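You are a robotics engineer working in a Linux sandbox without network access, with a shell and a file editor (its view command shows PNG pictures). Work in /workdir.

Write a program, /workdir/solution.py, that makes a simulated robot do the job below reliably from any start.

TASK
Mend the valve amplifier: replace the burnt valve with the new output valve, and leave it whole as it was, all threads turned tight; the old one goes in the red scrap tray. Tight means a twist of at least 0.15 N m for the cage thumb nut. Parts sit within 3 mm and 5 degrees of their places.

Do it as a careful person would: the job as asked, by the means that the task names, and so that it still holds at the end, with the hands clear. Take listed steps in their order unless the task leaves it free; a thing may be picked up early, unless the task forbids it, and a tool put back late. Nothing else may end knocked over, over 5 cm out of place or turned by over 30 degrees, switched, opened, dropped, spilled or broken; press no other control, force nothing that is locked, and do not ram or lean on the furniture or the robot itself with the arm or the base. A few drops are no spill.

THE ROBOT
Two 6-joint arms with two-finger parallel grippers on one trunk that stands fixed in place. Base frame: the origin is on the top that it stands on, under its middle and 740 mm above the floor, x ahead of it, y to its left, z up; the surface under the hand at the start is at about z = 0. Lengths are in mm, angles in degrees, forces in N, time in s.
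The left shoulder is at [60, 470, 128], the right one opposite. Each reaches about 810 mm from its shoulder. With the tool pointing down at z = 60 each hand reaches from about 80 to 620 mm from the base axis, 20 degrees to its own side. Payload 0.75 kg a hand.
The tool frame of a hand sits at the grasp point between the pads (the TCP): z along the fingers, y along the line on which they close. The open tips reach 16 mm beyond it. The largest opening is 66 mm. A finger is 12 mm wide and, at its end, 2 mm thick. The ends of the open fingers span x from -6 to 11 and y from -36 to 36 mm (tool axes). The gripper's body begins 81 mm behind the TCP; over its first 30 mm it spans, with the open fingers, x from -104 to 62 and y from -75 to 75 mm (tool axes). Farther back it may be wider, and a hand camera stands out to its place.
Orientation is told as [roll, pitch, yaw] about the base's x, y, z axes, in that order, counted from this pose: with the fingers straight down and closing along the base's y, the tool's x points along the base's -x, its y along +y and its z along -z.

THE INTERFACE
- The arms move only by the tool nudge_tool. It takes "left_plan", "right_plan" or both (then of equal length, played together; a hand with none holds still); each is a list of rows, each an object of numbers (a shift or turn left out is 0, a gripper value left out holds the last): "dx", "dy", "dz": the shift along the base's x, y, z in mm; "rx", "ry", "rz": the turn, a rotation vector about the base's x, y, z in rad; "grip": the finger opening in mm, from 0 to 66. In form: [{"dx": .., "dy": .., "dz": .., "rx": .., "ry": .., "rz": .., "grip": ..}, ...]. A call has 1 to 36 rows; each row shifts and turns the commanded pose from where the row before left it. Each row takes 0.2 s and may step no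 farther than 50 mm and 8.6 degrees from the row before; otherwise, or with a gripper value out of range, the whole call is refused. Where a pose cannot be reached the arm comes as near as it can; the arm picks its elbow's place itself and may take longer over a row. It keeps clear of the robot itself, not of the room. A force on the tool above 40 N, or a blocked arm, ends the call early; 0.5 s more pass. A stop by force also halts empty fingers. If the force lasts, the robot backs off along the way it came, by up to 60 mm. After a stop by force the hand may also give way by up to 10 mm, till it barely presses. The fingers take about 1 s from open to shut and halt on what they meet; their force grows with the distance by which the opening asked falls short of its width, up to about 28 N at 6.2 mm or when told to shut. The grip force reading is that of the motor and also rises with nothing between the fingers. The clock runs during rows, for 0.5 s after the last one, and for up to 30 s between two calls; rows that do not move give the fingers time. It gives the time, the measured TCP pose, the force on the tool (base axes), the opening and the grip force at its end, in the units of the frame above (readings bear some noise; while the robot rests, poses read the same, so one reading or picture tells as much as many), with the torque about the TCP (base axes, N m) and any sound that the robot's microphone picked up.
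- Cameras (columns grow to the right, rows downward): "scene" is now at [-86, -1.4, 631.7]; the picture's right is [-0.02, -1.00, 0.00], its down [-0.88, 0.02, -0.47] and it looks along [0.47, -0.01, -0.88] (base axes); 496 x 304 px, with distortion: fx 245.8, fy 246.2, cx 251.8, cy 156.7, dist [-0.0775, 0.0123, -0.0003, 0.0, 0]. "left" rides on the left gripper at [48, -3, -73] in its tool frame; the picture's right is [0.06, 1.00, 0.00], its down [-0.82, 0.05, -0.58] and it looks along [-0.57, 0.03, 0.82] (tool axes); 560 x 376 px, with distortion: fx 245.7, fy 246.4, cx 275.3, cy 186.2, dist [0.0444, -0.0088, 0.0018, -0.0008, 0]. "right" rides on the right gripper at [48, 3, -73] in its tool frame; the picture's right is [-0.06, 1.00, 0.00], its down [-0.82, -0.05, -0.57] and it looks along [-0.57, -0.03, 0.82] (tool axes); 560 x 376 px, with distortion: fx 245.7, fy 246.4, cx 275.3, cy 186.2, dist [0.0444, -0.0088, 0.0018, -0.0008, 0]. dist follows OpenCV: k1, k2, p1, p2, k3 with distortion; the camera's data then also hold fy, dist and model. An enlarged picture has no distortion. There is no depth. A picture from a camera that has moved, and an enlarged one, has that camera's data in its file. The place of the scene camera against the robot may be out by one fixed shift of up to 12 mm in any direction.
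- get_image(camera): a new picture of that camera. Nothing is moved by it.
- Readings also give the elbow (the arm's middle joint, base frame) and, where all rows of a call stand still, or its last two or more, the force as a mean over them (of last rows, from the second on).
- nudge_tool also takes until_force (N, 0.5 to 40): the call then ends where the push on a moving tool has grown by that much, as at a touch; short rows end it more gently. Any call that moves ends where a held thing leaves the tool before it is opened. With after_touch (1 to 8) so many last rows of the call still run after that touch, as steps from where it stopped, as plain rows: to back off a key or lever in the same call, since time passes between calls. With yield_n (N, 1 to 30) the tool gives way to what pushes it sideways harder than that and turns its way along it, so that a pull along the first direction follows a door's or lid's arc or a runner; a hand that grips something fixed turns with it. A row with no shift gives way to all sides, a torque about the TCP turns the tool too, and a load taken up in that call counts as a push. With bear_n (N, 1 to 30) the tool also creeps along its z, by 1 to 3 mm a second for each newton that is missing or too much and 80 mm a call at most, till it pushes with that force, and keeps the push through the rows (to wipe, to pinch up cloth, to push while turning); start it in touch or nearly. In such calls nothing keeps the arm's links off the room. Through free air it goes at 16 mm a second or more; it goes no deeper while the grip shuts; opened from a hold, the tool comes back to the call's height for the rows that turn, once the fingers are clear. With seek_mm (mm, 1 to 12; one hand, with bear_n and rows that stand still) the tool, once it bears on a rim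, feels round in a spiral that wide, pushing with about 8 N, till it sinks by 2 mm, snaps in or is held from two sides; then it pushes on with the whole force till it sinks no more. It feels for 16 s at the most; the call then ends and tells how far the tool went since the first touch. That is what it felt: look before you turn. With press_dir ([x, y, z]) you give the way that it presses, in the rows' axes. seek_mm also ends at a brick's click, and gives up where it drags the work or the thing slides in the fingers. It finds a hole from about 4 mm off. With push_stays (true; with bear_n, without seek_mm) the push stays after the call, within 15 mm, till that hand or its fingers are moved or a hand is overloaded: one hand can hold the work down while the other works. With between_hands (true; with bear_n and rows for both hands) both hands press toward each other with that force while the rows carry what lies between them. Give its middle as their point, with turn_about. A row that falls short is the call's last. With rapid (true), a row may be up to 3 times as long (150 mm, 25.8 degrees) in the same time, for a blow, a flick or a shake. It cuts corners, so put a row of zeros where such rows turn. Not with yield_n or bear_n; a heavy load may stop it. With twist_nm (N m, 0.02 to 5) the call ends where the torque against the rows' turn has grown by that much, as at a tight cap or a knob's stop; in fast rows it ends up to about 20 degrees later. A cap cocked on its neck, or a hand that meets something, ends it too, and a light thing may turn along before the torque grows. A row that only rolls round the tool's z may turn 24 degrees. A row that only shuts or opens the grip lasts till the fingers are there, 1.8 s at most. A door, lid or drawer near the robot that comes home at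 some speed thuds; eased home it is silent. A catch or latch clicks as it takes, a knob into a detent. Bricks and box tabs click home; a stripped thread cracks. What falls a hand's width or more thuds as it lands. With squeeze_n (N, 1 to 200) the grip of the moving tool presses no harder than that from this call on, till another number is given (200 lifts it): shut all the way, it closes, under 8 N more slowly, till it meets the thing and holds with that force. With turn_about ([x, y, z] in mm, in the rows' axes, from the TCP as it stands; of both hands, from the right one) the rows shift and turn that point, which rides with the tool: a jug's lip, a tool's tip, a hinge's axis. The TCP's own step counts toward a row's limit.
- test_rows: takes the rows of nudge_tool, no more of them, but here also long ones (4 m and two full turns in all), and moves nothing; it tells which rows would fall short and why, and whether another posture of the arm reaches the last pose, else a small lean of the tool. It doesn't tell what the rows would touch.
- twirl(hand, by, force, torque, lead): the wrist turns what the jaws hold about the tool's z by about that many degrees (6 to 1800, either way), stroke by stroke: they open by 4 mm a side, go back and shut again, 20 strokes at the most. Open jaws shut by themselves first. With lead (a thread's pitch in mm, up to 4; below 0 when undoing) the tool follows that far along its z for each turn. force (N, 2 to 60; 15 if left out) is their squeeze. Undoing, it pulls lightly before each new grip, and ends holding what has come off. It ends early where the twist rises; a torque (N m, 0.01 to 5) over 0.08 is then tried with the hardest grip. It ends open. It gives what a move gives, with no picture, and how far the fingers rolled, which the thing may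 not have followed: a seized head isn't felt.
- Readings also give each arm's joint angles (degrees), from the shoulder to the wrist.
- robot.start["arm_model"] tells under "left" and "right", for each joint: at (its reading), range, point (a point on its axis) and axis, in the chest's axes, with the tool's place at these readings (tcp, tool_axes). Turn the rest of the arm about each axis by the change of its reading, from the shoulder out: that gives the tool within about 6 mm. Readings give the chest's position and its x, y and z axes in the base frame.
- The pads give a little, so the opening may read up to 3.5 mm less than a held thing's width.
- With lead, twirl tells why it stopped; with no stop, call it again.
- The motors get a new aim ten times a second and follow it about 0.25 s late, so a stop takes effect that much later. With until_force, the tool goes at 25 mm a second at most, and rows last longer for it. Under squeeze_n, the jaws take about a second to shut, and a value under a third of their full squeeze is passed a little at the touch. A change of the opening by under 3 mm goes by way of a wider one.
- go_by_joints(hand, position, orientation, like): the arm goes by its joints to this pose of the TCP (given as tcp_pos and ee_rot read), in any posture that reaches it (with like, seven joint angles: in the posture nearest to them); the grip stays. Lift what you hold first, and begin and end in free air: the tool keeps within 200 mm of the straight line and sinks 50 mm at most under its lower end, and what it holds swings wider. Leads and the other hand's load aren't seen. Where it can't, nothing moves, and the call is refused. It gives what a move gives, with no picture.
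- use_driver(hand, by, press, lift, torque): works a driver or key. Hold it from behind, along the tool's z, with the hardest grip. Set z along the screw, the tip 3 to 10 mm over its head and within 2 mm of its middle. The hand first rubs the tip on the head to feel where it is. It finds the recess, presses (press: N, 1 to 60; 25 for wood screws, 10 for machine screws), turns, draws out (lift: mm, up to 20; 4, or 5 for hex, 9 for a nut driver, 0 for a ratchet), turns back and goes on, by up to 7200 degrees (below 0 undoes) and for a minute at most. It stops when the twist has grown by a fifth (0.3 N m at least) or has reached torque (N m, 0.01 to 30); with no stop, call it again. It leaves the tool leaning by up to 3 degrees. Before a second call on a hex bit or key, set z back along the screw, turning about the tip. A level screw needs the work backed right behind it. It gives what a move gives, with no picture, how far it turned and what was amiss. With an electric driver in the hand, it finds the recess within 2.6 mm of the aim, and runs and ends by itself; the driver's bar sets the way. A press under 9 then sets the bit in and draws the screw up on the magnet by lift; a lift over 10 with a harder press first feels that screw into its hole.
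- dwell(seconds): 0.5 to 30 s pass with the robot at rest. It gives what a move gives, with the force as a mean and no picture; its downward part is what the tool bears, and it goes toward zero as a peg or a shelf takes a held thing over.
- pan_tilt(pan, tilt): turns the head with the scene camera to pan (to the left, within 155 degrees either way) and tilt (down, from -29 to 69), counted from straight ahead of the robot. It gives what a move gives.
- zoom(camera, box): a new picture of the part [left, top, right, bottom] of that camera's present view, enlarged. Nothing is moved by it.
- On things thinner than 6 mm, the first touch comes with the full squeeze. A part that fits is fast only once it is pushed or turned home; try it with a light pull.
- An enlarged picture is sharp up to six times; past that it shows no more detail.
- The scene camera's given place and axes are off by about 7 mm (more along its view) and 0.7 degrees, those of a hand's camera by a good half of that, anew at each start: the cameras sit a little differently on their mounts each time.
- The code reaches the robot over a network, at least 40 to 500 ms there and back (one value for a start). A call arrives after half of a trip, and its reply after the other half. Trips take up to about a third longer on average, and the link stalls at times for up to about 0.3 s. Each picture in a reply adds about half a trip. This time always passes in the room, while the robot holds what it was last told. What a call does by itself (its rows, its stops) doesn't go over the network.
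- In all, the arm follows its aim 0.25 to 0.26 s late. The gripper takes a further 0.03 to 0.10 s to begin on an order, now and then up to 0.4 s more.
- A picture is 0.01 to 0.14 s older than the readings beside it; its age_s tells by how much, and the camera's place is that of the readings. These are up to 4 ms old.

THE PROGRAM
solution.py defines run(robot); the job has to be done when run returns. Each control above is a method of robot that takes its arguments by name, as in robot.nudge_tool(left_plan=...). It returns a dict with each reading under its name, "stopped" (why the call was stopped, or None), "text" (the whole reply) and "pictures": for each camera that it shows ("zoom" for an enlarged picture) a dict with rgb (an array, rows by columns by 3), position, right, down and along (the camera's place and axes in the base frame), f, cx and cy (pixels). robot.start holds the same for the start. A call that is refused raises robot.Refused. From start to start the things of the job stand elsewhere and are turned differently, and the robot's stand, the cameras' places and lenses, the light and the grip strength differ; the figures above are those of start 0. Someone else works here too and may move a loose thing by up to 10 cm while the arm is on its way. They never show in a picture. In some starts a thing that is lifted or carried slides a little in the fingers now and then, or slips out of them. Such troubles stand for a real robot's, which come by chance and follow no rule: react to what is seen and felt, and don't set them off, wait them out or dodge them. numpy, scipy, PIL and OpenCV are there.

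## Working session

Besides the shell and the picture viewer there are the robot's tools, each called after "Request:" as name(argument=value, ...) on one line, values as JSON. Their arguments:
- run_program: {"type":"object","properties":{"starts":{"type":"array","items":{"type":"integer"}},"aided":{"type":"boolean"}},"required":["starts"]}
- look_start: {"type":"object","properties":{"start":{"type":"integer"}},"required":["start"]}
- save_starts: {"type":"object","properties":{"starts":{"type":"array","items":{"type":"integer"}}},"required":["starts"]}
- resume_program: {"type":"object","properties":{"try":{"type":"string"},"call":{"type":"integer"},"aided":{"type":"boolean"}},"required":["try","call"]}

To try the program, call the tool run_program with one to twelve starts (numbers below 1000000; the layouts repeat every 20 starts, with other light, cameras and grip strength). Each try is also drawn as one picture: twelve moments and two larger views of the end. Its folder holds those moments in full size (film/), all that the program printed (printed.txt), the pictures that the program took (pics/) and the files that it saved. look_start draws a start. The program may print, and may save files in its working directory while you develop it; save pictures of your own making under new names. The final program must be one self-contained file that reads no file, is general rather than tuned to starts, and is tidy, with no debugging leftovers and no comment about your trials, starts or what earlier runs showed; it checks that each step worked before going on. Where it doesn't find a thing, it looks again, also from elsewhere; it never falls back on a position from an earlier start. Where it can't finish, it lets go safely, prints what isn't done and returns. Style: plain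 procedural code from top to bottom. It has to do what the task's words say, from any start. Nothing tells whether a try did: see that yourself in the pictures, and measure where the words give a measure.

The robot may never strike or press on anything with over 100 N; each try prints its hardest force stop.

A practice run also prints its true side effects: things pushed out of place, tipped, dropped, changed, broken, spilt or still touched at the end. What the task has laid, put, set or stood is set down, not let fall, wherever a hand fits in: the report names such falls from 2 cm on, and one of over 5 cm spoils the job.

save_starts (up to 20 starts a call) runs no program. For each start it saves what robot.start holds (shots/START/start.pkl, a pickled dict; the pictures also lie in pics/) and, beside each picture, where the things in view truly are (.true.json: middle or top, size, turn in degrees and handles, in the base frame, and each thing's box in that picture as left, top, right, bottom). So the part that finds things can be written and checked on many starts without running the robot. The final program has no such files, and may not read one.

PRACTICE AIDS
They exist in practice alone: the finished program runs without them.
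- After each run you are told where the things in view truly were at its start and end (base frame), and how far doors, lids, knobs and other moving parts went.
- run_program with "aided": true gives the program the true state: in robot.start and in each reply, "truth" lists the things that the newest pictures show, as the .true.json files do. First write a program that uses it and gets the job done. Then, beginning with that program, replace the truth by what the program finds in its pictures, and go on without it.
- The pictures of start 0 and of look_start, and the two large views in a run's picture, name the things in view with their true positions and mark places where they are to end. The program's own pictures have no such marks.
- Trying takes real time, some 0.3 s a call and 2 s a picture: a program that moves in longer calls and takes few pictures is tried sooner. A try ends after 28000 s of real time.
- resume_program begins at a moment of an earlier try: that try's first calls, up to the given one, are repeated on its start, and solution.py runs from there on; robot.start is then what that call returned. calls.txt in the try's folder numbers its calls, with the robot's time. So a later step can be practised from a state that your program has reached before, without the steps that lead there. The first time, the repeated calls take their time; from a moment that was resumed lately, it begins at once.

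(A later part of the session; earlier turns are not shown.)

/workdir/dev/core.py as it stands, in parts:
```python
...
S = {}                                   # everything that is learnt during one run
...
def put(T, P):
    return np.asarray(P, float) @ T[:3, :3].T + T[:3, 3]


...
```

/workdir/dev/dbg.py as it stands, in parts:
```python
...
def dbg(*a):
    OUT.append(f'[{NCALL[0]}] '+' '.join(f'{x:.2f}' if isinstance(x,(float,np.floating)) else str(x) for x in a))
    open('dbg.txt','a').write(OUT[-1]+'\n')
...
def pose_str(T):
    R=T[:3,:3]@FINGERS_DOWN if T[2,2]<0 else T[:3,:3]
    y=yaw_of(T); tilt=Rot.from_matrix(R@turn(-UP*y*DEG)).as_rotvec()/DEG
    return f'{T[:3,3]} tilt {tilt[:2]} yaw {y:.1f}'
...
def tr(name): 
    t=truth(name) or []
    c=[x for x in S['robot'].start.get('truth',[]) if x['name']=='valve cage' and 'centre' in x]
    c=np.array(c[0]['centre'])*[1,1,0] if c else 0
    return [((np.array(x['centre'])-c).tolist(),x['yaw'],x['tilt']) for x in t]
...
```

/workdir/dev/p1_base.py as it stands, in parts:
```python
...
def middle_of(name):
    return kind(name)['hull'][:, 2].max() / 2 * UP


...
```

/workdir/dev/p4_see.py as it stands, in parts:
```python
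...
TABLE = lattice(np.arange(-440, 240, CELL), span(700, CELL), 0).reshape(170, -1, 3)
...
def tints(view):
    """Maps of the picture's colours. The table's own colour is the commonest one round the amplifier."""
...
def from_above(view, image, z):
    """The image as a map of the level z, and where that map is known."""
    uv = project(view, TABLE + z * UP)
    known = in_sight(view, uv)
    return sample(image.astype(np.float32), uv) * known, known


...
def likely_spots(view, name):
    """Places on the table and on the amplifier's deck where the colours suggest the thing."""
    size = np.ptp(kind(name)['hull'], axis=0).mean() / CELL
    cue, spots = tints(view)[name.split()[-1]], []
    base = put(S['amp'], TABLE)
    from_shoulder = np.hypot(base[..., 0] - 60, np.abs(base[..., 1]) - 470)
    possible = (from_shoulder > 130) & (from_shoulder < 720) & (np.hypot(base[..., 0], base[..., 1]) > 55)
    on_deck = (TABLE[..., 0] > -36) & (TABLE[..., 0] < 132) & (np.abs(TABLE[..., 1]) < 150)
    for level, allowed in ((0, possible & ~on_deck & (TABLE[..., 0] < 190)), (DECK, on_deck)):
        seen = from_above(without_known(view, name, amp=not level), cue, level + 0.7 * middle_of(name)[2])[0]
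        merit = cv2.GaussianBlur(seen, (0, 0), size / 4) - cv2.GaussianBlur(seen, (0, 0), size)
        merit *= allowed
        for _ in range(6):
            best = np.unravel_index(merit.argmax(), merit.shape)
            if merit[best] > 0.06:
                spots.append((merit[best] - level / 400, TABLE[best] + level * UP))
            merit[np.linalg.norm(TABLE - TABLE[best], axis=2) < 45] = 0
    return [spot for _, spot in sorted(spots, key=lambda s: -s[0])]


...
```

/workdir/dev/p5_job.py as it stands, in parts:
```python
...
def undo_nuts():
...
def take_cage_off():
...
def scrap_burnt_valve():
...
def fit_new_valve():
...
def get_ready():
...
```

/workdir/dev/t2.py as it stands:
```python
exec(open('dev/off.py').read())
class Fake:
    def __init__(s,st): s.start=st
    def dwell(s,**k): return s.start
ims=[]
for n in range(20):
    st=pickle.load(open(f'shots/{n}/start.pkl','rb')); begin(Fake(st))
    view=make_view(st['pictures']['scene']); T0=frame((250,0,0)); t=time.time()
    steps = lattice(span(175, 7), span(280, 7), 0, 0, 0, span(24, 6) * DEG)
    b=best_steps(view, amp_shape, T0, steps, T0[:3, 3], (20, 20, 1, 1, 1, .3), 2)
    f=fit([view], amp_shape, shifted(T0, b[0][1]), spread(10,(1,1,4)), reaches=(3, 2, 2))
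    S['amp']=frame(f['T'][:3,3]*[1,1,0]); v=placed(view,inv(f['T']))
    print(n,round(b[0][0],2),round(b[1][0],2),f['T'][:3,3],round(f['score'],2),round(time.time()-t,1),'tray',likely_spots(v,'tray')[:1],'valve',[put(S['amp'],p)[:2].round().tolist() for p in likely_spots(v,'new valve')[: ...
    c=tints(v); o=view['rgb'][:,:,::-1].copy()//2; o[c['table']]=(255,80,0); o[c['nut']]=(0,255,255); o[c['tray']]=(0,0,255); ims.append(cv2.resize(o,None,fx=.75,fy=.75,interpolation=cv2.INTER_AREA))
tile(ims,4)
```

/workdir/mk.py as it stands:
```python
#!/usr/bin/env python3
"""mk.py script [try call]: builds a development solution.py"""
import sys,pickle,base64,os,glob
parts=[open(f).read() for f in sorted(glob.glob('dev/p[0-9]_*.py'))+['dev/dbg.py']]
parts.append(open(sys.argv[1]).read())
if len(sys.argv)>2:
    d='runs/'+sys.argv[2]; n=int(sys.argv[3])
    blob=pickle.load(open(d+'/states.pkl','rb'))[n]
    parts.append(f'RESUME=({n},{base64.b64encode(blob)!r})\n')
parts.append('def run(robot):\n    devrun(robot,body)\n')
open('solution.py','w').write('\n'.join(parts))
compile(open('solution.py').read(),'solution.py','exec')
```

View /tmp/m.png

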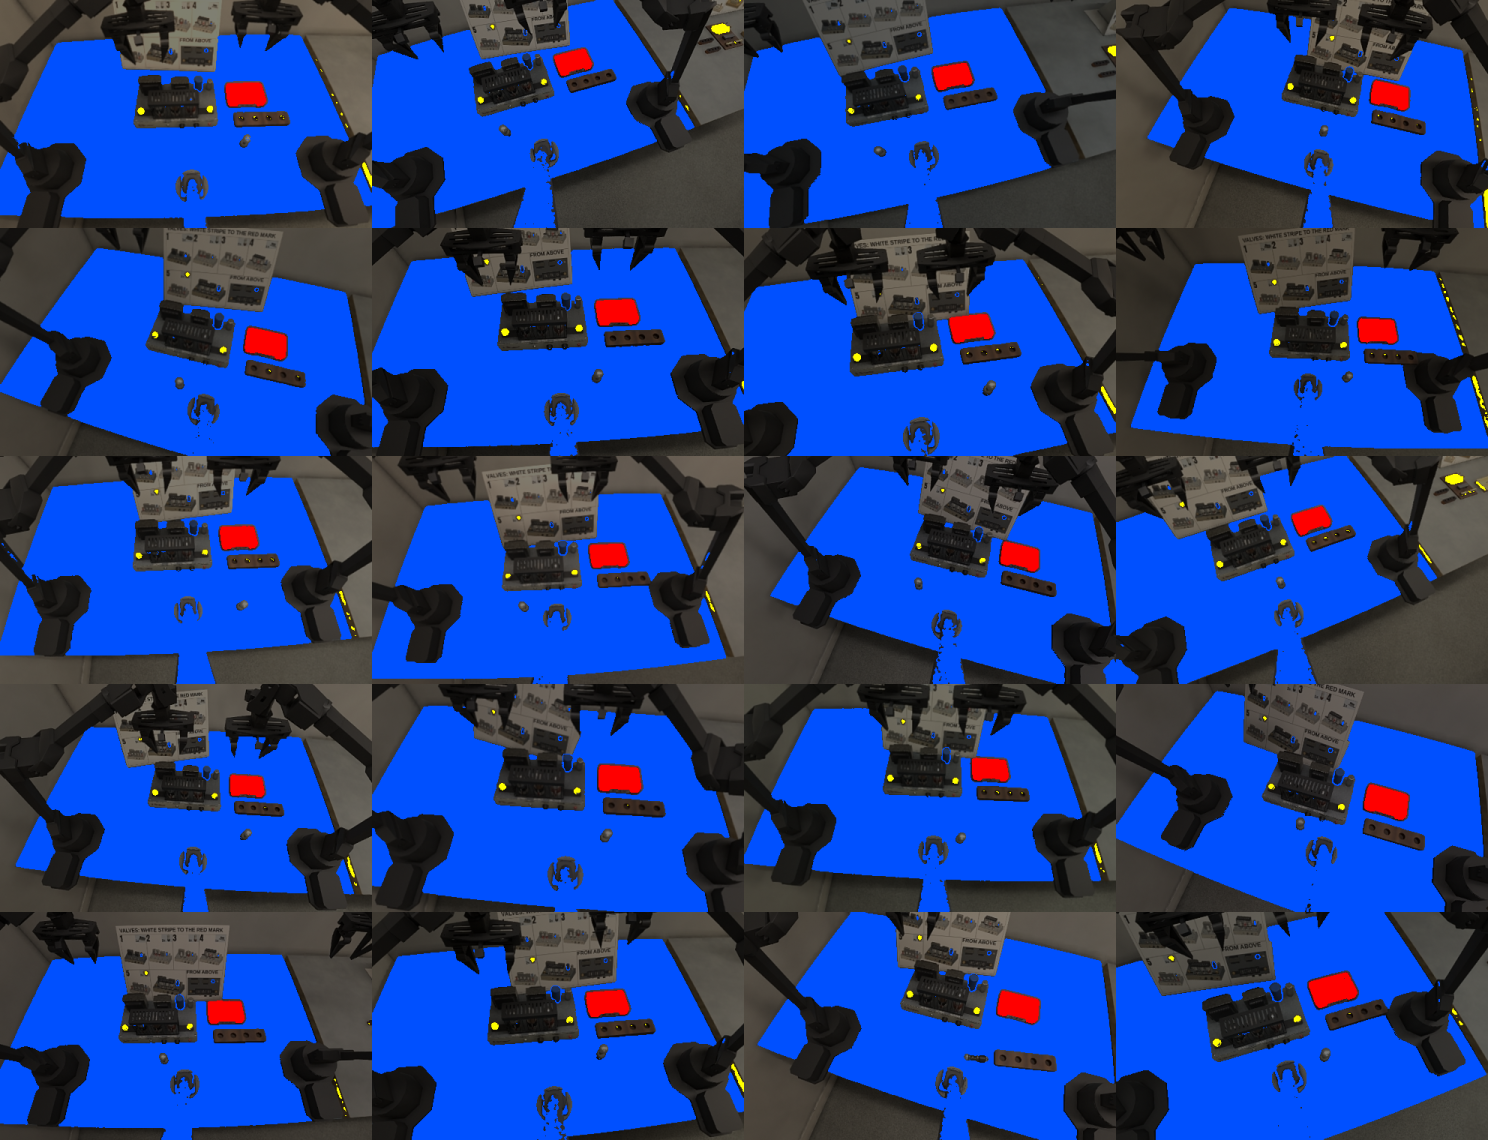

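```bash
cd /workdir && sed -i 's|merit = cv2.GaussianBlur(seen, (0, 0), size / 4) - cv2.GaussianBlur(seen, (0, 0), size)|merit = cv2.GaussianBlur(seen, (0, 0), size / 3) - 1.5 * cv2.GaussianBlur(seen, (0, 0), size)|' dev/p4_see.py && python3 dev/t2.py | cut -c1-200 && cat > dev/f1.py <<'E'
def body():
    get_ready()
    dbg('valve',pose_str(S['at']['new valve']),tr('output valve'),'tray',pose_str(S['at']['tray']),tr('scrap tray'))
    undo_nuts(); dbg(tr('cage thumb nut'))
    take_cage_off(); dbg(tr('valve cage'))
    scrap_burnt_valve(); dbg(tr('burnt valve'))
    fit_new_valve()
E
./mk.py dev/f1.py
```

```text
0 6.75 4.96 [246.24  39.81   1.5 ] 0.78 1.0 tray [array([ 104., -284.,    0.])] valve [[134.0, -200.0], [-110.0, -260.0], [-114.0, -308.0], [-110.0, -192.0]]
1 6.75 5.37 [260.12  56.41  14.04] 0.81 1.0 tray [array([ 104., -280.,    0.])] valve [[132.0, 124.0], [232.0, -308.0], [-104.0, 140.0], [-108.0, 320.0]]
2 7.19 4.77 [195.75 102.42   7.86] 0.76 0.9 tray [array([ 104., -280.,    0.])] valve [[-168.0, 118.0], [40.0, 146.0], [-164.0, 166.0], [168.0, -142.0]]
3 7.05 4.98 [249.76  39.32  -0.55] 0.78 0.9 tray [array([ 104., -280.,    0.])] valve [[122.0, -1.0], [-110.0, -277.0], [-122.0, -109.0], [-114.0, -229.0]]
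4 7.1 4.42 [213.94  97.57  -9.22] 0.78 1.0 tray [array([ 104., -280.,    0.])] valve [[-142.0, 182.0], [78.0, 94.0], [-150.0, 230.0], [290.0, -546.0]]
5 7.02 4.75 [255.66  43.57  -0.35] 0.8 1.0 tray [array([ 104., -284.,    0.])] valve [[104.0, -124.0], [-100.0, -76.0], [-104.0, -220.0], [-100.0, -124.0]]
6 7.01 4.37 [242.48  58.53  -8.73] 0.8 1.0 tray [array([ 104., -280.,    0.])] valve [[98.0, -217.0], [-118.0, -501.0], [-10.0, 55.0], [274.0, -213.0]]
7 7.1 4.69 [151.77  -3.02   2.47] 0.8 1.0 tray [array([ 100., -284.,    0.])] valve [[44.0, -143.0], [-196.0, 73.0], [-200.0, 197.0], [-204.0, 281.0]]
8 6.75 5.04 [195.11  51.26   8.58] 0.8 0.9 tray [array([ 104., -280.,    0.])] valve [[3.0, -193.0], [-173.0, 67.0], [-173.0, 611.0], [-169.0, -85.0]]
9 7.1 4.95 [145.5   55.6    0.35] 0.77 0.9 tray [array([ 100., -280.,    0.])] valve [[42.0, 128.0], [-206.0, -272.0], [-210.0, -320.0], [-206.0, -224.0]]
10 6.65 4.8 [252.77  46.82  -7.1 ] 0.79 0.9 tray [array([ 104., -284.,    0.])] valve [[-111.0, -117.0], [117.0, 131.0], [-107.0, -165.0], [-103.0, -213.0]]
11 7.06 5.49 [255.25  47.46   5.97] 0.79 0.9 tray [array([ 104., -280.,    0.])] valve [[123.0, -13.0], [-117.0, 115.0], [-105.0, 231.0], [-113.0, 183.0]]
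12 6.87 5.21 [261.35  49.7   -8.81] 0.78 0.9 tray [array([ 104., -284.,    0.])] valve [[-107.0, -82.0], [121.0, -198.0], [-111.0, 50.0], [-107.0, -130.0]]
13 6.89 5.07 [243.93 105.08   1.59] 0.77 0.9 tray [array([ 104., -280.,    0.])] valve [[116.0, -115.0], [112.0, 633.0], [-112.0, 305.0], [296.0, 741.0]]
14 6.67 5.13 [248.76  58.17  10.65] 0.77 0.9 tray [array([ 104., -280.,    0.])] valve [[221.0, -318.0], [45.0, -86.0], [217.0, -198.0], [-123.0, -66.0]]
15 6.75 4.55 [152.04 100.56  -9.57] 0.83 0.9 tray [array([ 100., -280.,    0.])] valve [[-204.0, 169.0], [68.0, 93.0], [-196.0, 121.0], [-208.0, 217.0]]
16 7.33 4.96 [204.84 106.87  -0.93] 0.79 1.0 tray [array([ 104., -280.,    0.])] valve [[-147.0, -45.0], [-151.0, 587.0], [97.0, 87.0], [-143.0, 107.0]]
17 6.83 4.58 [263.56  59.73  -5.56] 0.8 1.0 tray [array([ 104., -280.,    0.])] valve [[160.0, -156.0], [-92.0, -284.0], [-88.0, -236.0], [52.0, 20.0]]
18 7.1 4.83 [250.44  84.65   3.15] 0.8 1.0 tray [array([ 104., -284.,    0.])] valve [[-110.0, -127.0], [122.0, -175.0], [418.0, 297.0], [-102.0, -175.0]]
19 7.33 4.65 [145.7   47.69  -4.07] 0.82 1.0 tray [array([ 100., -280.,    0.])] valve [[-210.0, -180.0], [118.0, -208.0], [26.0, -124.0], [-202.0, -132.0]]
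```

```bash
cd /workdir && python3 - <<'E'
s=open('dev/p4_see.py').read()
s=s.replace("""    cue, spots = tints(view)[name.split()[-1]], []
    base = put(S['amp'], TABLE)
    from_shoulder = np.hypot(base[..., 0] - 60, np.abs(base[..., 1]) - 470)
    possible = (from_shoulder > 130) & (from_shoulder < 720) & (np.hypot(base[..., 0], base[..., 1]) > 55)
""","""    colours, base, spots = tints(view), put(S['amp'], TABLE), []
    from_shoulder = np.hypot(base[..., 0] - 60, np.abs(base[..., 1]) - 470)
    round_about = cv2.GaussianBlur(from_above(view, colours['table'], 0)[0], (0, 0), 1.3 * size)
    possible = (from_shoulder > 130) & (np.hypot(base[..., 0], base[..., 1]) > 55) & (base[..., 0] > -85)
    possible &= round_about > 0.15
""").replace("amp=not level), cue, level + 0.7 * middle_of(name)[2])[0]","amp=not level), colours[name.split()[-1]],\n                          level + 0.7 * middle_of(name)[2])[0]")
open('dev/p4_see.py','w').write(s)
E
python3 dev/t2.py | cut -d' ' -f1,12-| cut -c1-200; ./mk.py dev/f1.py
```

```text
0 1.0 tray [array([ 104., -284.,    0.])] valve [[134.0, -200.0], [138.0, 660.0], [-2.0, -56.0], [114.0, 596.0]]
1 [array([ 104., -280.,    0.])] valve [[132.0, 124.0], [232.0, -308.0], [120.0, 600.0], [380.0, 168.0]]
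2 [array([ 104., -280.,    0.])] valve [[40.0, 146.0], [168.0, -142.0], [168.0, -278.0], [96.0, 618.0]]
3 [array([ 104., -280.,    0.])] valve [[122.0, -1.0], [246.0, -601.0], [294.0, -605.0], [198.0, -601.0]]
4 [array([ 104., -280.,    0.])] valve [[78.0, 94.0], [290.0, -546.0], [54.0, -14.0], [-26.0, 734.0]]
5 [array([ 104., -284.,    0.])] valve [[104.0, -124.0], [340.0, 676.0], [136.0, 596.0], [384.0, 688.0]]
6 [array([ 104., -280.,    0.])] valve [[98.0, -217.0], [-10.0, 55.0], [274.0, -213.0], [230.0, -353.0]]
7 tray [array([ 100., -284.,    0.])] valve [[44.0, -143.0], [328.0, 205.0], [-32.0, -639.0], [300.0, -223.0]]
8 tray [array([ 104., -280.,    0.])] valve [[3.0, -193.0], [23.0, 687.0], [-21.0, 675.0], [71.0, 695.0]]
9 0.77 1.1 tray [array([ 100., -280.,    0.])] valve [[42.0, 128.0], [-2.0, 692.0], [-2.0, 56.0], [-46.0, 680.0]]
10 tray [array([ 104., -284.,    0.])] valve [[117.0, 131.0], [309.0, -593.0], [357.0, -593.0], [261.0, -589.0]]
11 tray [array([ 104., -280.,    0.])] valve [[123.0, -13.0], [243.0, -361.0], [331.0, -77.0], [-85.0, 279.0]]
12 tray [array([ 104., -284.,    0.])] valve [[121.0, -198.0], [53.0, 14.0], [249.0, -314.0], [345.0, -74.0]]
13 [array([ 104., -280.,    0.])] valve [[116.0, -115.0], [112.0, 633.0], [296.0, 741.0], [204.0, -251.0]]
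14 [array([ 104., -280.,    0.])] valve [[221.0, -318.0], [45.0, -86.0], [217.0, -198.0], [413.0, -138.0]]
15 100., -280.,    0.])] valve [[68.0, 93.0], [116.0, -147.0], [-72.0, 737.0], [132.0, -259.0]]
16 104., -280.,    0.])] valve [[97.0, 87.0], [117.0, 711.0], [117.0, 659.0], [169.0, -141.0]]
17 [array([ 104., -280.,    0.])] valve [[160.0, -156.0], [-84.0, -248.0], [52.0, 20.0], [-84.0, -200.0]]
18 tray [array([ 104., -284.,    0.])] valve [[122.0, -175.0], [418.0, 297.0], [438.0, -551.0], [150.0, -279.0]]
19 tray [array([ 100., -280.,    0.])] valve [[118.0, -208.0], [26.0, -124.0], [122.0, -316.0], [218.0, -76.0]]
```

Request:
run_program(starts=[0,1,7,13], aided=true)

```text
start 0: the program ran to its end; ended at 484 s after 204 calls; force stops 0; side effects: none; picture: runs/018_start0/film.png
truly, at the start (base frame, mm): valve cage middle [252.0, 50.0, 104.0], turned -90.0 degrees; output valve middle [252.0, 104.0, 100.0], turned -90.0 degrees; output valve middle [135.0, -181.0, 43.0], turned 143.0 degrees; rectifier valve middle [252.0, -4.0, 100.0], turned -90.0 degrees; cage thumb nut middle [252.0, 172.0, 68.0], turned -90.0 degrees; cage thumb nut middle [252.0, -72.0, 68.0], turned -90.0 degrees; burnt valve middle [252.0, 50.0, 100.0], turned -90.0 degrees; red scrap tray top [345.0, -225.0, 4.0], turned -90.0 degrees; amplifier chassis middle [293.0, 50.0, 62.0], turned -90.0 degrees; scrap tray middle [345.0, -225.0, 17.0], turned -90.0 degrees; valve holder middle [235.0, -270.0, 10.0], turned 0.0 degrees; leaflet middle [595.0, 81.0, 133.0], turned -95.0 degrees
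truly, at the end (base frame, mm): valve cage middle [316.0, 381.0, 48.0], turned -90.0 degrees; output valve middle [252.0, 104.0, 100.0], turned -90.0 degrees; output valve middle [252.0, 50.0, 100.0], turned -89.0 degrees; rectifier valve middle [252.0, -4.0, 100.0], turned -90.0 degrees; cage thumb nut middle [221.0, 260.0, 10.0], turned -94.0 degrees; cage thumb nut middle [183.0, -132.0, 10.0], turned 7.0 degrees; burnt valve middle [343.0, -233.0, 19.0], turned -168.0 degrees; red scrap tray top [345.0, -225.0, 4.0], turned -90.0 degrees; valve holder middle [235.0, -270.0, 10.0], turned 0.0 degrees; scrap tray middle [345.0, -225.0, 17.0], turned -90.0 degrees; amplifier chassis middle [293.0, 50.0, 62.0], turned -90.0 degrees; leaflet middle [595.0, 81.0, 133.0], turned -95.0 degrees

start 1: the program ran to its end; ended at 27 s after 20 calls; force stops 0; side effects: none; picture: runs/018_start1/film.png
truly, at the start (base frame, mm): valve cage middle [252.0, 50.0, 104.0], turned -90.0 degrees; output valve middle [252.0, 104.0, 100.0], turned -90.0 degrees; output valve middle [114.0, 111.0, 43.0], turned -36.0 degrees; rectifier valve middle [252.0, -4.0, 100.0], turned -90.0 degrees; cage thumb nut middle [252.0, 172.0, 68.0], turned -90.0 degrees; cage thumb nut middle [252.0, -72.0, 68.0], turned -90.0 degrees; burnt valve middle [252.0, 50.0, 100.0], turned -90.0 degrees; red scrap tray top [345.0, -225.0, 4.0], turned -90.0 degrees; amplifier chassis middle [293.0, 50.0, 62.0], turned -90.0 degrees; scrap tray middle [345.0, -225.0, 17.0], turned -90.0 degrees; valve holder middle [235.0, -270.0, 10.0], turned 0.0 degrees; leaflet middle [577.0, -54.0, 133.0], turned -97.0 degrees
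truly, at the end (base frame, mm): valve cage middle [252.0, 50.0, 104.0], turned -90.0 degrees; output valve middle [252.0, 104.0, 100.0], turned -90.0 degrees; output valve middle [114.0, 111.0, 43.0], turned -36.0 degrees; rectifier valve middle [252.0, -4.0, 100.0], turned -90.0 degrees; cage thumb nut middle [252.0, 172.0, 68.0], turned -90.0 degrees; cage thumb nut middle [252.0, -72.0, 68.0], turned -90.0 degrees; burnt valve middle [252.0, 50.0, 100.0], turned -90.0 degrees; red scrap tray top [345.0, -225.0, 4.0], turned -90.0 degrees; amplifier chassis middle [293.0, 50.0, 62.0], turned -90.0 degrees; scrap tray middle [345.0, -225.0, 17.0], turned -90.0 degrees; valve holder middle [235.0, -270.0, 10.0], turned 0.0 degrees; leaflet middle [577.0, -54.0, 133.0], turned -97.0 degrees
MISSED the amplifier is not where it was

start 7: the program ran to its end; ended at 366 s after 162 calls; force stops 0; side effects: none; picture: runs/018_start7/film.png
truly, at the start (base frame, mm): valve cage middle [152.0, 0.0, 104.0], turned -90.0 degrees; output valve middle [152.0, 54.0, 100.0], turned -90.0 degrees; output valve middle [41.0, -135.0, 43.0], turned 90.0 degrees; rectifier valve middle [152.0, -54.0, 100.0], turned -90.0 degrees; cage thumb nut middle [152.0, 122.0, 68.0], turned -90.0 degrees; cage thumb nut middle [152.0, -122.0, 68.0], turned -90.0 degrees; burnt valve middle [152.0, 0.0, 100.0], turned -90.0 degrees; red scrap tray top [245.0, -275.0, 4.0], turned -90.0 degrees; scrap tray middle [245.0, -275.0, 17.0], turned -90.0 degrees; valve holder middle [135.0, -320.0, 10.0], turned 0.0 degrees; amplifier chassis middle [193.0, 0.0, 62.0], turned -90.0 degrees; leaflet middle [454.0, 48.0, 133.0], turned -77.0 degrees
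truly, at the end (base frame, mm): valve cage middle [229.0, 333.0, 48.0], turned -90.0 degrees; output valve middle [152.0, 54.0, 100.0], turned -90.0 degrees; output valve middle [41.0, -135.0, 43.0], turned 90.0 degrees; rectifier valve middle [152.0, -54.0, 100.0], turned -90.0 degrees; cage thumb nut middle [120.0, 210.0, 10.0], turned -104.0 degrees; cage thumb nut middle [83.0, -183.0, 10.0], turned 6.0 degrees; burnt valve middle [242.0, -278.0, 19.0], turned -169.0 degrees; red scrap tray top [245.0, -275.0, 4.0], turned -90.0 degrees; amplifier chassis middle [193.0, 0.0, 62.0], turned -90.0 degrees; scrap tray middle [245.0, -275.0, 17.0], turned -90.0 degrees; leaflet middle [454.0, 48.0, 133.0], turned -77.0 degrees
MISSED the new valve is not where it was

start 13: the program ran to its end; ended at 365 s after 139 calls; force stops 0; side effects: va burnt is still touched; picture: runs/018_start13/film.png
truly, at the start (base frame, mm): valve cage middle [252.0, 100.0, 104.0], turned -90.0 degrees; output valve middle [252.0, 154.0, 100.0], turned -90.0 degrees; output valve middle [116.0, -114.0, 43.0], turned 74.0 degrees; rectifier valve middle [252.0, 46.0, 100.0], turned -90.0 degrees; cage thumb nut middle [252.0, 222.0, 68.0], turned -90.0 degrees; cage thumb nut middle [252.0, -22.0, 68.0], turned -90.0 degrees; burnt valve middle [252.0, 100.0, 100.0], turned -90.0 degrees; red scrap tray top [345.0, -175.0, 4.0], turned -90.0 degrees; amplifier chassis middle [293.0, 100.0, 62.0], turned -90.0 degrees; scrap tray middle [345.0, -175.0, 17.0], turned -90.0 degrees; leaflet middle [557.0, 191.0, 133.0], turned -106.0 degrees; valve holder middle [235.0, -220.0, 10.0], turned 0.0 degrees
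truly, at the end (base frame, mm): valve cage middle [315.0, 433.0, 48.0], turned -89.0 degrees; output valve middle [252.0, 154.0, 100.0], turned -90.0 degrees; output valve middle [116.0, -114.0, 43.0], turned 74.0 degrees; rectifier valve middle [252.0, 46.0, 100.0], turned -90.0 degrees; cage thumb nut middle [219.0, 310.0, 10.0], turned 21.0 degrees; cage thumb nut middle [171.0, -68.0, 10.0], turned -1.0 degrees; burnt valve middle [252.0, 99.0, 133.0], turned -90.0 degrees; red scrap tray top [345.0, -175.0, 4.0], turned -90.0 degrees; amplifier chassis middle [293.0, 100.0, 62.0], turned -90.0 degrees; leaflet middle [557.0, 191.0, 133.0], turned -106.0 degrees; scrap tray middle [345.0, -175.0, 17.0], turned -90.0 degrees; valve holder middle [235.0, -220.0, 10.0], turned 0.0 degrees
MISSED the right hand finds no clear way
```

```bash
cd /workdir && grep -v strokes runs/018_start0/dbg.txt | cut -c1-230
```

```text
[8] amp score 0.84 n 669 x [-0.94 -1.2   0.7 ] [-0.22  0.01 -0.03]
[10] tray at [ 104. -284.    0.] score 0.84 n 120 x [-0.53 -0.95 -0.29] [0.52 0.14 0.32]
[12] new valve at [-112. -236.    0.] score 0.64 n 130 x [-0.53  1.02 -0.15] [-0.22 -0.37  0.  ]
[13] mount left 0.93 [-2.25  0.67  1.72] [0.   0.06 0.14]
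[15] bearing left score 0.83 n 464 x [12.06 11.56 -2.4 ] [ 2.22 -2.71 -4.03]
[16] mount right 0.94 [-2.56 -4.93  0.16] [ 0.02 -0.07 -0.38]
[18] bearing right score 0.80 n 455 x [11.71  2.75 -1.58] [-3.57 -0.82  0.65]
[18] valve [-117.04 -233.01   -0.15] tilt [-0.22 -0.37] yaw -0.0 [([0.0, 54.0, 100.0], -90.0, 0), ([-117.0, -231.0, 43.0], 143.0, 0)] tray [  92.17 -274.85   -0.29] tilt [0.52 0.14] yaw 0.3 [([93.0, -275.0, 17.0], -90.0, 0)]
[18] travel left [array([  0., 120., 142.])] ends [89.56 30.69] 6
[20] bearing left score 0.67 n 270 x [0.52 0.88 0.72] [0.03 0.06 0.12]
[26] settled left 5 [-0.47  0.12 -0.08  0.08  0.12 -0.22]
[27] bearing left score 0.65 n 196 x [-0.03  0.35  0.37] [-0.06  0.03 -0.07]
[33] settled left 5 [0.45 0.84 0.15 0.12 0.06 0.08]
[34] settled left 0 [-0.23  0.77 -0.23  0.16 -0.04  0.05]
[34] travel right [array([   0., -120.,  142.])] ends [109.43  30.73] 6
[36] bearing right score 0.69 n 225 x [1.24 1.04 0.92] [ 0.18 -0.01  0.04]
[37] settled right 1 [ 0.14 -0.14 -0.71 -0.19 -0.09  0.08]
[38] bearing right score 0.66 n 170 x [ 0.11  0.76 -0.27] [ 0.01 -0.02  0.02]
[39] settled right 1 [ 0.03 -0.22  1.21  0.11 -0.2   0.11]
[41] settled right 1 [ 0.19  0.04  0.03 -0.07  0.05 -0.03]
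[59] pulled left t 204.50 [  2.22 119.56  96.42] tilt [-0.13 -0.56] yaw -68.2 F [-0.8, 0.2, -4.0] T [-0.1, 0.0, -0.04] gap 22.60 gf 28.50 q6 -13.40
[60] travel left [array([-15., 236.,  74.]), array([-32., 210.,  44.])] ends [11.44 20.  ] 14
[62] bearing left score 0.63 n 78 x [1.93 0.03 0.67] [-0.02 -0.01  0.1 ]
[62] hold left nut score 0.76 n 42 x [0.41 0.05 0.09] [ 0.02  1.93 -0.  ]
[63] settled left 1 [-0.66  0.02 -1.08  0.06  0.12 -0.02]
[64] bearing left score 0.52 n 82 x [0.34 0.56 0.49] [-0.03  0.02  0.06]
[64] hold left nut score 0.75 n 41 x [0.02 0.04 0.  ] [-0.    0.11  0.  ]
[69] touched left -3.00 [-0.82  1.07  0.59  0.25  0.1  -0.19] [-0.3, 1.3, 13.9]
[72] travel left [array([ 26., 301., 260.])] ends [ 16.96 136.13] 12
[74] pulled right t 229.70 [  -0.8  -120.56   86.73] tilt [ 0.02 -0.1 ] yaw 111.9 F [0.6, 1.3, -16.9] T [0.08, 0.07, 0.01] gap 22.70 gf 28.50 q6 -48.90
[77] pulled right t 241.00 [   0.87 -118.45   94.69] tilt [ 0.5  -0.42] yaw 111.9 F [0.4, 0.5, -3.7] T [0.02, -0.07, -0.01] gap 22.70 gf 27.60 q6 -48.90
[78] travel right [array([   1., -118.,  101.]), array([ -68., -182.,  101.]), array([ -68., -182.,   44.])] ends [ 8.76 15.54] 13
[80] bearing right score 0.51 n 45 x [ 0.63 -0.85 -0.46] [-0.04 -0.01 -0.13]
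[80] hold right nut score 0.85 n 44 x [ 1.09  0.06 -1.98] [ 0.02  2.26 -0.  ]
[81] settled right 1 [ 1.64 -1.03  0.5   0.04  0.01 -0.2 ]
[82] bearing right score 0.38 n 32 x [-0.02  0.01 -0.04] [-0.  0.  0.]
[82] hold right nut score 0.83 n 44 x [ 0.16  0.05 -0.33] [-0.    0.22  0.  ]
[85] touched right 0.00 [ 1.12 -0.81 -2.77  0.08 -0.05 -0.13] [-0.7, -0.3, 9.1]
[88] travel right [array([ -23., -280.,  154.]), array([  22., -379.,  260.])] ends [ 14.65 142.88] 16
[89] [([-31.0, 210.0, 10.0], -94.0, 0), ([-69.0, -182.0, 10.0], 7.0, 0)]
[90] travel left [array([  0.,   0., 206.])] ends [139.54  38.96] 15
[92] bearing left score 0.87 n 189 x [-1.77  0.34  0.11] [ 0.13 -0.17  0.06]
[93] settled left 1 [ 0.61  0.15  1.38 -0.18 -0.04  0.12]
[94] bearing left score 0.87 n 175 x [ 0.05 -0.13 -0.03] [ 0.03 -0.04  0.04]
[96] settled left 2 [ 0.01  0.42 -0.67  0.04  0.02  0.06]
[97] settled left 0 [ 0.32 -0.25 -1.29  0.14 -0.06  0.09]
[98] shut left t 277.80 [ -0.23   0.44 150.18] tilt [-0.04  0.05] yaw -90.1 F [0.5, -3.0, 7.1] T [0.37, -0.1, 0.04] gap 53.50 gf 27.90 q6 -27.30
[101] travel left [array([ 32., 307., 234.]), array([ 64., 332., 114.])] ends [26.4  19.99] 34
[103] bearing left score 0.73 n 82 x [ 0.46 -0.9  -0.16] [ 0.14 -0.12  0.11]
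[103] hold cage score 0.92 n 61 x [ 0.55  0.05 -0.24] [ 0.08 -0.08 -0.05]
[105] settled left 2 [ 0.02 -0.64  0.4   0.05 -0.21 -0.07]
[106] bearing left score 0.64 n 92 x [ 0.05 -0.06 -0.01] [-0.03  0.04  0.02]
[106] hold cage score 0.91 n 61 x [-0.18  0.01 -0.01] [ 0.08 -0.02 -0.  ]
[111] touched left -3.00 [-0.39  1.04  0.25 -0.    0.16  0.12] [-1.7, 0.1, 8.7]
[114] [([64.0, 331.0, 48.0], -90.0, 0)]
[114] travel left [array([ 26., 301., 260.])] ends [ 16.14 136.13] 9
[117] tray at [ 104. -284.    0.] score 0.80 n 120 x [-0.55 -1.02 -0.24] [0.65 0.2  0.48]
[117] burnt grasp 8 -90
[117] travel right [array([  0., -12., 196.])] ends [147.74  40.23] 40
[120] bearing right score 0.84 n 166 x [-0.32  1.03  0.89] [-0.24 -0.1   0.03]
[121] settled right 1 [-0.51  0.25 -0.77 -0.12 -0.15 -0.01]
[122] bearing right score 0.86 n 148 x [0.32 0.17 0.26] [-0.02  0.04  0.  ]
[122] settled right 0 [-0.09  0.2  -0.35 -0.15 -0.05  0.04]
[123] settled right 0 [ 0.38 -0.16 -0.57  0.08  0.07  0.04]
[124] shut right t 332.20 [ -0.28  -2.64 128.36] tilt [ 7.83 -0.07] yaw -90.0 F [3.9, 8.4, 8.1] T [-0.1, 0.17, -0.03] gap 27.50 gf 28.10 q6 157.10
[125]    >> nudge_tool heard: pop | STOPPED None
[125] pull right t 334.00 [ -0.48  -2.34 135.39] tilt [ 7.93 -0.06] yaw -89.9 F [-1.4, -4.5, -3.7] T [-0.07, -0.04, 0.0] gap 27.50 gf 27.80 q6 157.10
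[127] hold burnt valve score 0.66 n 82 x [-0.64 -0.16  0.49] [0.01 0.11 0.  ]
[127] travel right [array([-94., -71., 184.]), array([  92., -280.,  108.])] ends [21.72 23.67] 54
[130] bearing right score 0.65 n 183 x [ 0.05 -0.61  0.62] [ 0.16 -0.18  0.05]
[130] hold burnt valve score 0.64 n 85 x [-0.57 -0.1   0.62] [-0.11  0.51 -0.01]
[130] sight tray score 0.81 n 70 x [ 0.23 -1.28 -0.81] [-0.73  0.11 -0.5 ]
[133] laying right t 359.60 [  91.73 -281.81   62.91] tilt [33.47  0.19] yaw 90.6 F [0.4, 1.3, 5.1] T [0.0, 0.15, 0.04] gap 27.90 gf 9.20 q6 -99.20
[134] laying right t 361.60 [  92.32 -290.97   54.31] tilt [33.31 -0.04] yaw 90.4 F [1.3, 0.1, 5.7] T [0.05, 0.09, 0.01] gap 27.90 gf 9.70 q6 -102.10
[135] laying right t 363.40 [  93.22 -298.85   44.76] tilt [33.43  0.14] yaw 90.4 F [-0.3, 0.4, 5.0] T [0.11, 0.04, -0.15] gap 27.90 gf 9.70 q6 -105.10
[136] laying right t 365.10 [  92.16 -303.53   34.42] tilt [33.44  0.23] yaw 90.5 F [0.0, 0.5, 4.1] T [0.06, 0.07, -0.12] gap 27.70 gf 9.30 q6 -108.30
[137] laying right t 366.80 [  91.97 -304.75   27.01] tilt [33.41  0.28] yaw 90.7 F [0.3, 0.4, 6.3] T [0.05, 0.13, 0.02] gap 27.70 gf 9.80 q6 -110.30
[142] [([91.0, -283.0, 19.0], -168.0, 92)]
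[142] travel right [array([  22., -379.,  260.])] ends [ 16.79 142.88] 17
[145] new valve at [-112. -236.    0.] score 0.64 n 130 x [ 1.75 -1.25 -0.05] [-0.23 -0.38 -0.  ]
[147] stripe 308 0.97 46.59 146
[147] travel right [array([-122., -253.,  124.])] ends [143.65  36.58] 11
[149] bearing right score 0.77 n 129 x [ 1.56 -1.27  0.03] [ 0.07 -0.09 -0.11]
[149] sight new valve score 0.66 n 127 x [-0.33  2.4  -0.11] [-0.    0.47 -0.  ]
[150] stripe 80 0.97 44.85 131
[150] travel right [array([ -98., -224.,  124.])] ends [36.04 36.58] 27
[152] bearing right score 0.00 n 0 x [0. 0. 0.] [0. 0. 0.]
[152] sight new valve score 0.67 n 127 x [ 0.03 -0.97  0.32] [-0.08  0.21 -0.  ]
[153] stripe 231 1.98 86.77 130
[153] valve [-117.87 -231.6     0.16] tilt [-0.31  0.29] yaw -127.8 [([0.0, 54.0, 100.0], -90.0, 0), ([-117.0, -231.0, 43.0], 143.0, 0)]
[153] new grasp right 10 -90
[153] travel right [array([-128., -222.,  139.])] ends [36.57 45.76] 15
[155] bearing right score 0.62 n 72 x [-0.26  0.22  0.03] [-0.    0.01  0.  ]
[155] sight new valve score 0.79 n 108 x [ 0.81 -0.44 -0.75] [ 0.09 -0.02 -0.  ]
[156] settled right 1 [-0.13 -0.15  0.16  0.09 -0.11 -0.16]
[157] bearing right score 0.54 n 46 x [ 0.06 -0.04  0.19] [-0.03  0.   -0.03]
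[157] sight new valve score 0.77 n 132 x [-0.12  0.31  0.42] [ 0.2 -0.  -0. ]
[157] settled right 0 [ 0.07  0.42  1.32  0.28 -0.07 -0.16]
[159] settled right 1 [-0.88 -0.14  0.59 -0.09 -0.11 -0.07]
[160] shut right t 408.30 [-117.69 -229.5    73.17] tilt [-5.95 -7.61] yaw 142.4 F [-0.5, -2.0, 0.3] T [-0.05, 0.01, 0.0] gap 27.20 gf 28.50 q6 -58.30
[162] hold new valve score 0.60 n 80 x [-0.47  0.08  0.17] [-0.23  0.11 -0.04]
[162] travel right [array([-129., -115.,  125.]), array([ -0.,  -1., 161.])] ends [14.88 22.  ] 47
[165] bearing right score 0.88 n 125 x [-0.21  0.5   0.18] [ 0.06  0.09 -0.  ]
[165] hold new valve score 0.66 n 80 x [-0.17 -0.08  0.16] [-0.1   0.04 -0.02]
[171] settled right 5 [-0.32  1.3   3.83  0.41  0.1   0.04]
[172] bearing right score 0.84 n 103 x [ 0.42 -0.19  0.15] [-0.    0.04  0.01]
[172] hold new valve score 0.68 n 80 x [ 0.03 -0.12  0.07] [-0.14 -0.05 -0.02]
[178] settled right 5 [ 0.1  -0.81  1.37 -0.14 -0.22  0.09]
[179] bearing right score 0.85 n 102 x [-0.03 -0.07 -0.07] [0.01 0.03 0.  ]
[179] hold new valve score 0.65 n 80 x [-0.05 -0.09  0.06] [-0.02 -0.05 -0.  ]
[185] settled right 5 [-0.32  0.27 -0.41  0.02  0.03  0.01]
[185] [([0.0, 54.0, 100.0], -90.0, 0), ([1.0, 0.0, 120.0], -89.0, 0)]
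[195] touched right 1.50 [ 0.15  0.18 -2.62  0.02 -0.05 -0.08] [-1.7, -3.4, -3.4]
[196] [([0.0, 54.0, 100.0], -90.0, 0), ([0.0, 0.0, 105.0], -89.0, 0)]
[197]    >> nudge_tool heard: snap | STOPPED None
[197] press right t 465.80 [ -0.21  -1.93 128.98] tilt [9.58 0.7 ] yaw -89.8 F [2.8, 8.4, 11.1] T [-0.15, 0.05, 0.07] gap 27.20 gf 27.90 q6 156.10
[197] [([0.0, 54.0, 100.0], -90.0, 0), ([0.0, 0.0, 100.0], -89.0, 0)]
[198] press right t 467.10 [ -0.2   -1.83 129.1 ] tilt [9.68 0.7 ] yaw -89.8 F [-0.5, -0.7, 3.7] T [0.18, 0.04, 0.07] gap 27.20 gf 28.70 q6 156.10
[198] [([0.0, 54.0, 100.0], -90.0, 0), ([0.0, 0.0, 100.0], -89.0, 0)]
[199] press right t 468.40 [ -0.21  -1.83 129.08] tilt [9.58 0.7 ] yaw -89.8 F [-0.8, -1.1, 13.7] T [0.08, 0.17, 0.09] gap 27.20 gf 28.40 q6 156.20
[199] [([0.0, 54.0, 100.0], -90.0, 0), ([0.0, 0.0, 100.0], -89.0, 0)]
[202] travel right [array([  22., -379.,  260.])] ends [ 13.26 142.88] 40
```

```bash
cd /workdir && cut -c1-200 runs/018_start1/dbg.txt; echo; tail -n 14 runs/018_start7/dbg.txt | cut -c1-200; echo; tail -n 12 runs/018_start13/dbg.txt | cut -c1-200; echo; grep strokes runs/018_start0/dbg.txt | awk 'NR%6<2' | cut -c1-200
```

```text
[8] amp score 0.84 n 666 x [-1.38 -1.19  0.89] [-0.08  0.11  0.02]
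[10] tray at [ 104. -280.    0.] score 0.93 n 120 x [-2.08  0.39 -0.57] [0.17 1.87 0.15]
[12] new valve at [-128.   68.    0.] score 0.67 n 131 x [-0.76  0.59 -0.07] [ 0.13 -0.48 -0.  ]
[13] mount left 0.66 [  5.26  -4.6  -10.27] [-0.03  0.14  0.13]
[15] bearing left score 0.84 n 503 x [-5.96 -9.01 -7.76] [-2.24  1.23 -0.37]
[16] mount right 0.90 [-1.13  2.97  5.24] [-0.04  0.18 -0.07]
[18] bearing right score 0.74 n 476 x [-4.34 -6.18 -2.35] [-0.83 -0.02 -1.64]
[18] valve [-137.81   61.59   -0.07] tilt [ 0.13 -0.48] yaw 0.0 [([0.0, 54.0, 100.0], -90.0, 0), ([-138.0, 61.0, 43.0], -36.0, 0)] tray [  90.11 -275.67   -0.56] tilt [0.17 1.87] yaw 0.1 [([93.0, -275
[18] travel left [array([  0., 120., 142.])] ends [89.53 30.72] 6
[20] bearing left score 0.41 n 244 x [ 1.03 -0.75  1.26] [0.01 0.01 0.02]
[20] MISSED the amplifier is not where it was

[155] stripe 98 1.10 41.58 127
[155] travel right [array([ -92., -131.,  124.])] ends [34.8  36.58] 27
[157] bearing right score 0.00 n 0 x [0. 0. 0.] [0. 0. 0.]
[157] sight new valve score 0.67 n 126 x [ 0.28  0.62 -0.64] [-0.11  0.35 -0.  ]
[158] stripe 179 1.91 80.84 127
[158] valve [-111.57 -134.32   -0.52] tilt [-0.02 -0.02] yaw 179.4 [([0.0, 54.0, 100.0], -90.0, 0), ([-111.0, -135.0, 43.0], 90.0, 0)]
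[158] new grasp right 0 -75
[158] travel right [array([ -32., -132.,  132.]), array([-112., -133.,  139.])] ends [36.47 15.81] 21
[160] bearing right score 0.76 n 61 x [0.37 0.32 0.11] [0.07 0.   0.02]
[160] sight new valve score 0.48 n 127 x [-0.14  0.7  -1.53] [0.64 0.06 0.  ]
[161] settled right 1 [ 0.68 -0.22  0.14  0.06 -0.07 -0.31]
[162] bearing right score 0.74 n 49 x [0.2  0.17 0.05] [ 0.03  0.01 -0.  ]
[162] sight new valve score 0.43 n 124 x [-0.19  0.32  0.71] [ 0.09 -0.42 -0.  ]
[162] MISSED the new valve is not where it was

[121] burnt grasp 16 -90
[121] travel right [array([  0., -22., 194.])] ends [149.47  40.45] 41
[124] bearing right score 0.85 n 167 x [-0.82  0.87  0.31] [0.03 0.19 0.12]
[125] settled right 1 [ 0.31 -0.64 -1.86 -0.    0.25  0.07]
[126] bearing right score 0.81 n 170 x [ 0.31 -0.37  0.04] [ 0.01  0.03 -0.02]
[132] settled right 5 [ 0.06 -0.93 -1.72 -0.39  0.1  -0.02]
[135] settled right 1 [ 0.59 -0.32 -1.12 -0.1   0.    0.08]
[136]    >> nudge_tool heard: pop | STOPPED None
[136] shut right t 360.80 [  0.53  -3.94 130.65] tilt [15.9   0.25] yaw -90.1 F [-5.3, -12.9, -0.2] T [0.17, -0.05, -0.14] gap 27.40 gf 32.60 q6 158.80
[137] pull right t 362.50 [ -0.37  -0.82 146.68] tilt [17.3   0.75] yaw -90.0 F [-5.3, -13.0, -4.3] T [-0.02, -0.09, 0.09] gap 27.40 gf 32.60 q6 158.80
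[139] hold burnt valve score 0.67 n 93 x [-1.13 -0.2  -0.35] [ 0.25 -0.93  0.08]
[139] MISSED the right hand finds no clear way

[42] strokes 0.0 left t 67.30 [  0.15 121.8   80.89] tilt [0.28 0.13] yaw -68.3 F [0.5, -0.4, -0.3] T [-0.11, 0.23, -0.09] gap 22.90 gf 28.20 q6 -13.80
[44] strokes 0.7 right t 84.00 [  -0.86 -120.05   82.37] tilt [0.02 0.13] yaw 111.6 F [-0.6, -0.1, 1.6] T [0.0, 0.15, -0.13] gap 22.10 gf 27.70 q6 -48.70
[45] strokes 1.0 left t 92.40 [  0.12 121.21  82.41] tilt [0.2  0.11] yaw -68.0 F [1.1, -0.4, -0.2] T [0.01, 0.44, -0.1] gap 22.30 gf 27.90 q6 -13.40
[47] strokes 1.7 right t 109.20 [  -0.69 -120.36   83.43] tilt [-0.12 -0.03] yaw 111.6 F [0.1, 0.0, 2.8] T [0.11, -0.01, -0.12] gap 22.40 gf 28.30 q6 -48.70
[48] strokes 2.1 left t 117.40 [  0.3  120.72  83.5 ] tilt [ 0.12 -0.02] yaw -68.4 F [1.5, -1.7, -0.3] T [0.09, 0.12, -0.15] gap 22.40 gf 27.70 q6 -13.80
[50] strokes 2.8 right t 134.30 [  -0.87 -120.15   84.26] tilt [0.02 0.13] yaw 111.6 F [2.0, 2.7, 1.7] T [0.18, -0.04, -0.1] gap 22.80 gf 28.10 q6 -48.70
[51] strokes 3.1 left t 142.70 [  0.48 120.63  85.  ] tilt [ 0.06 -0.13] yaw -68.2 F [-0.3, 0.8, -0.6] T [-0.18, 0.13, -0.13] gap 22.60 gf 28.40 q6 -13.50
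[53] strokes 3.8 right t 160.30 [  -0.66 -120.04   85.18] tilt [0.12 0.18] yaw 111.5 F [1.3, 3.7, 2.1] T [0.05, 0.21, -0.16] gap 22.50 gf 27.80 q6 -48.80
[54] strokes 4.2 left t 169.30 [  0.26 120.83  86.31] tilt [ 0.06 -0.12] yaw -68.0 F [-0.6, 1.9, -0.3] T [-0.15, 0.11, -0.11] gap 22.30 gf 28.00 q6 -13.40
[56] strokes 4.9 right t 186.00 [  -0.38 -120.83   86.13] tilt [-0.1   0.19] yaw 111.6 F [-0.3, -0.8, 1.4] T [0.08, -0.01, -0.09] gap 22.70 gf 28.00 q6 -48.90
[57] strokes 5.2 left t 194.60 [  0.03 121.71  87.31] tilt [0.29 0.05] yaw -68.6 F [-0.6, 3.2, 0.9] T [-0.12, 0.02, -0.1] gap 22.60 gf 28.30 q6 -14.00
```

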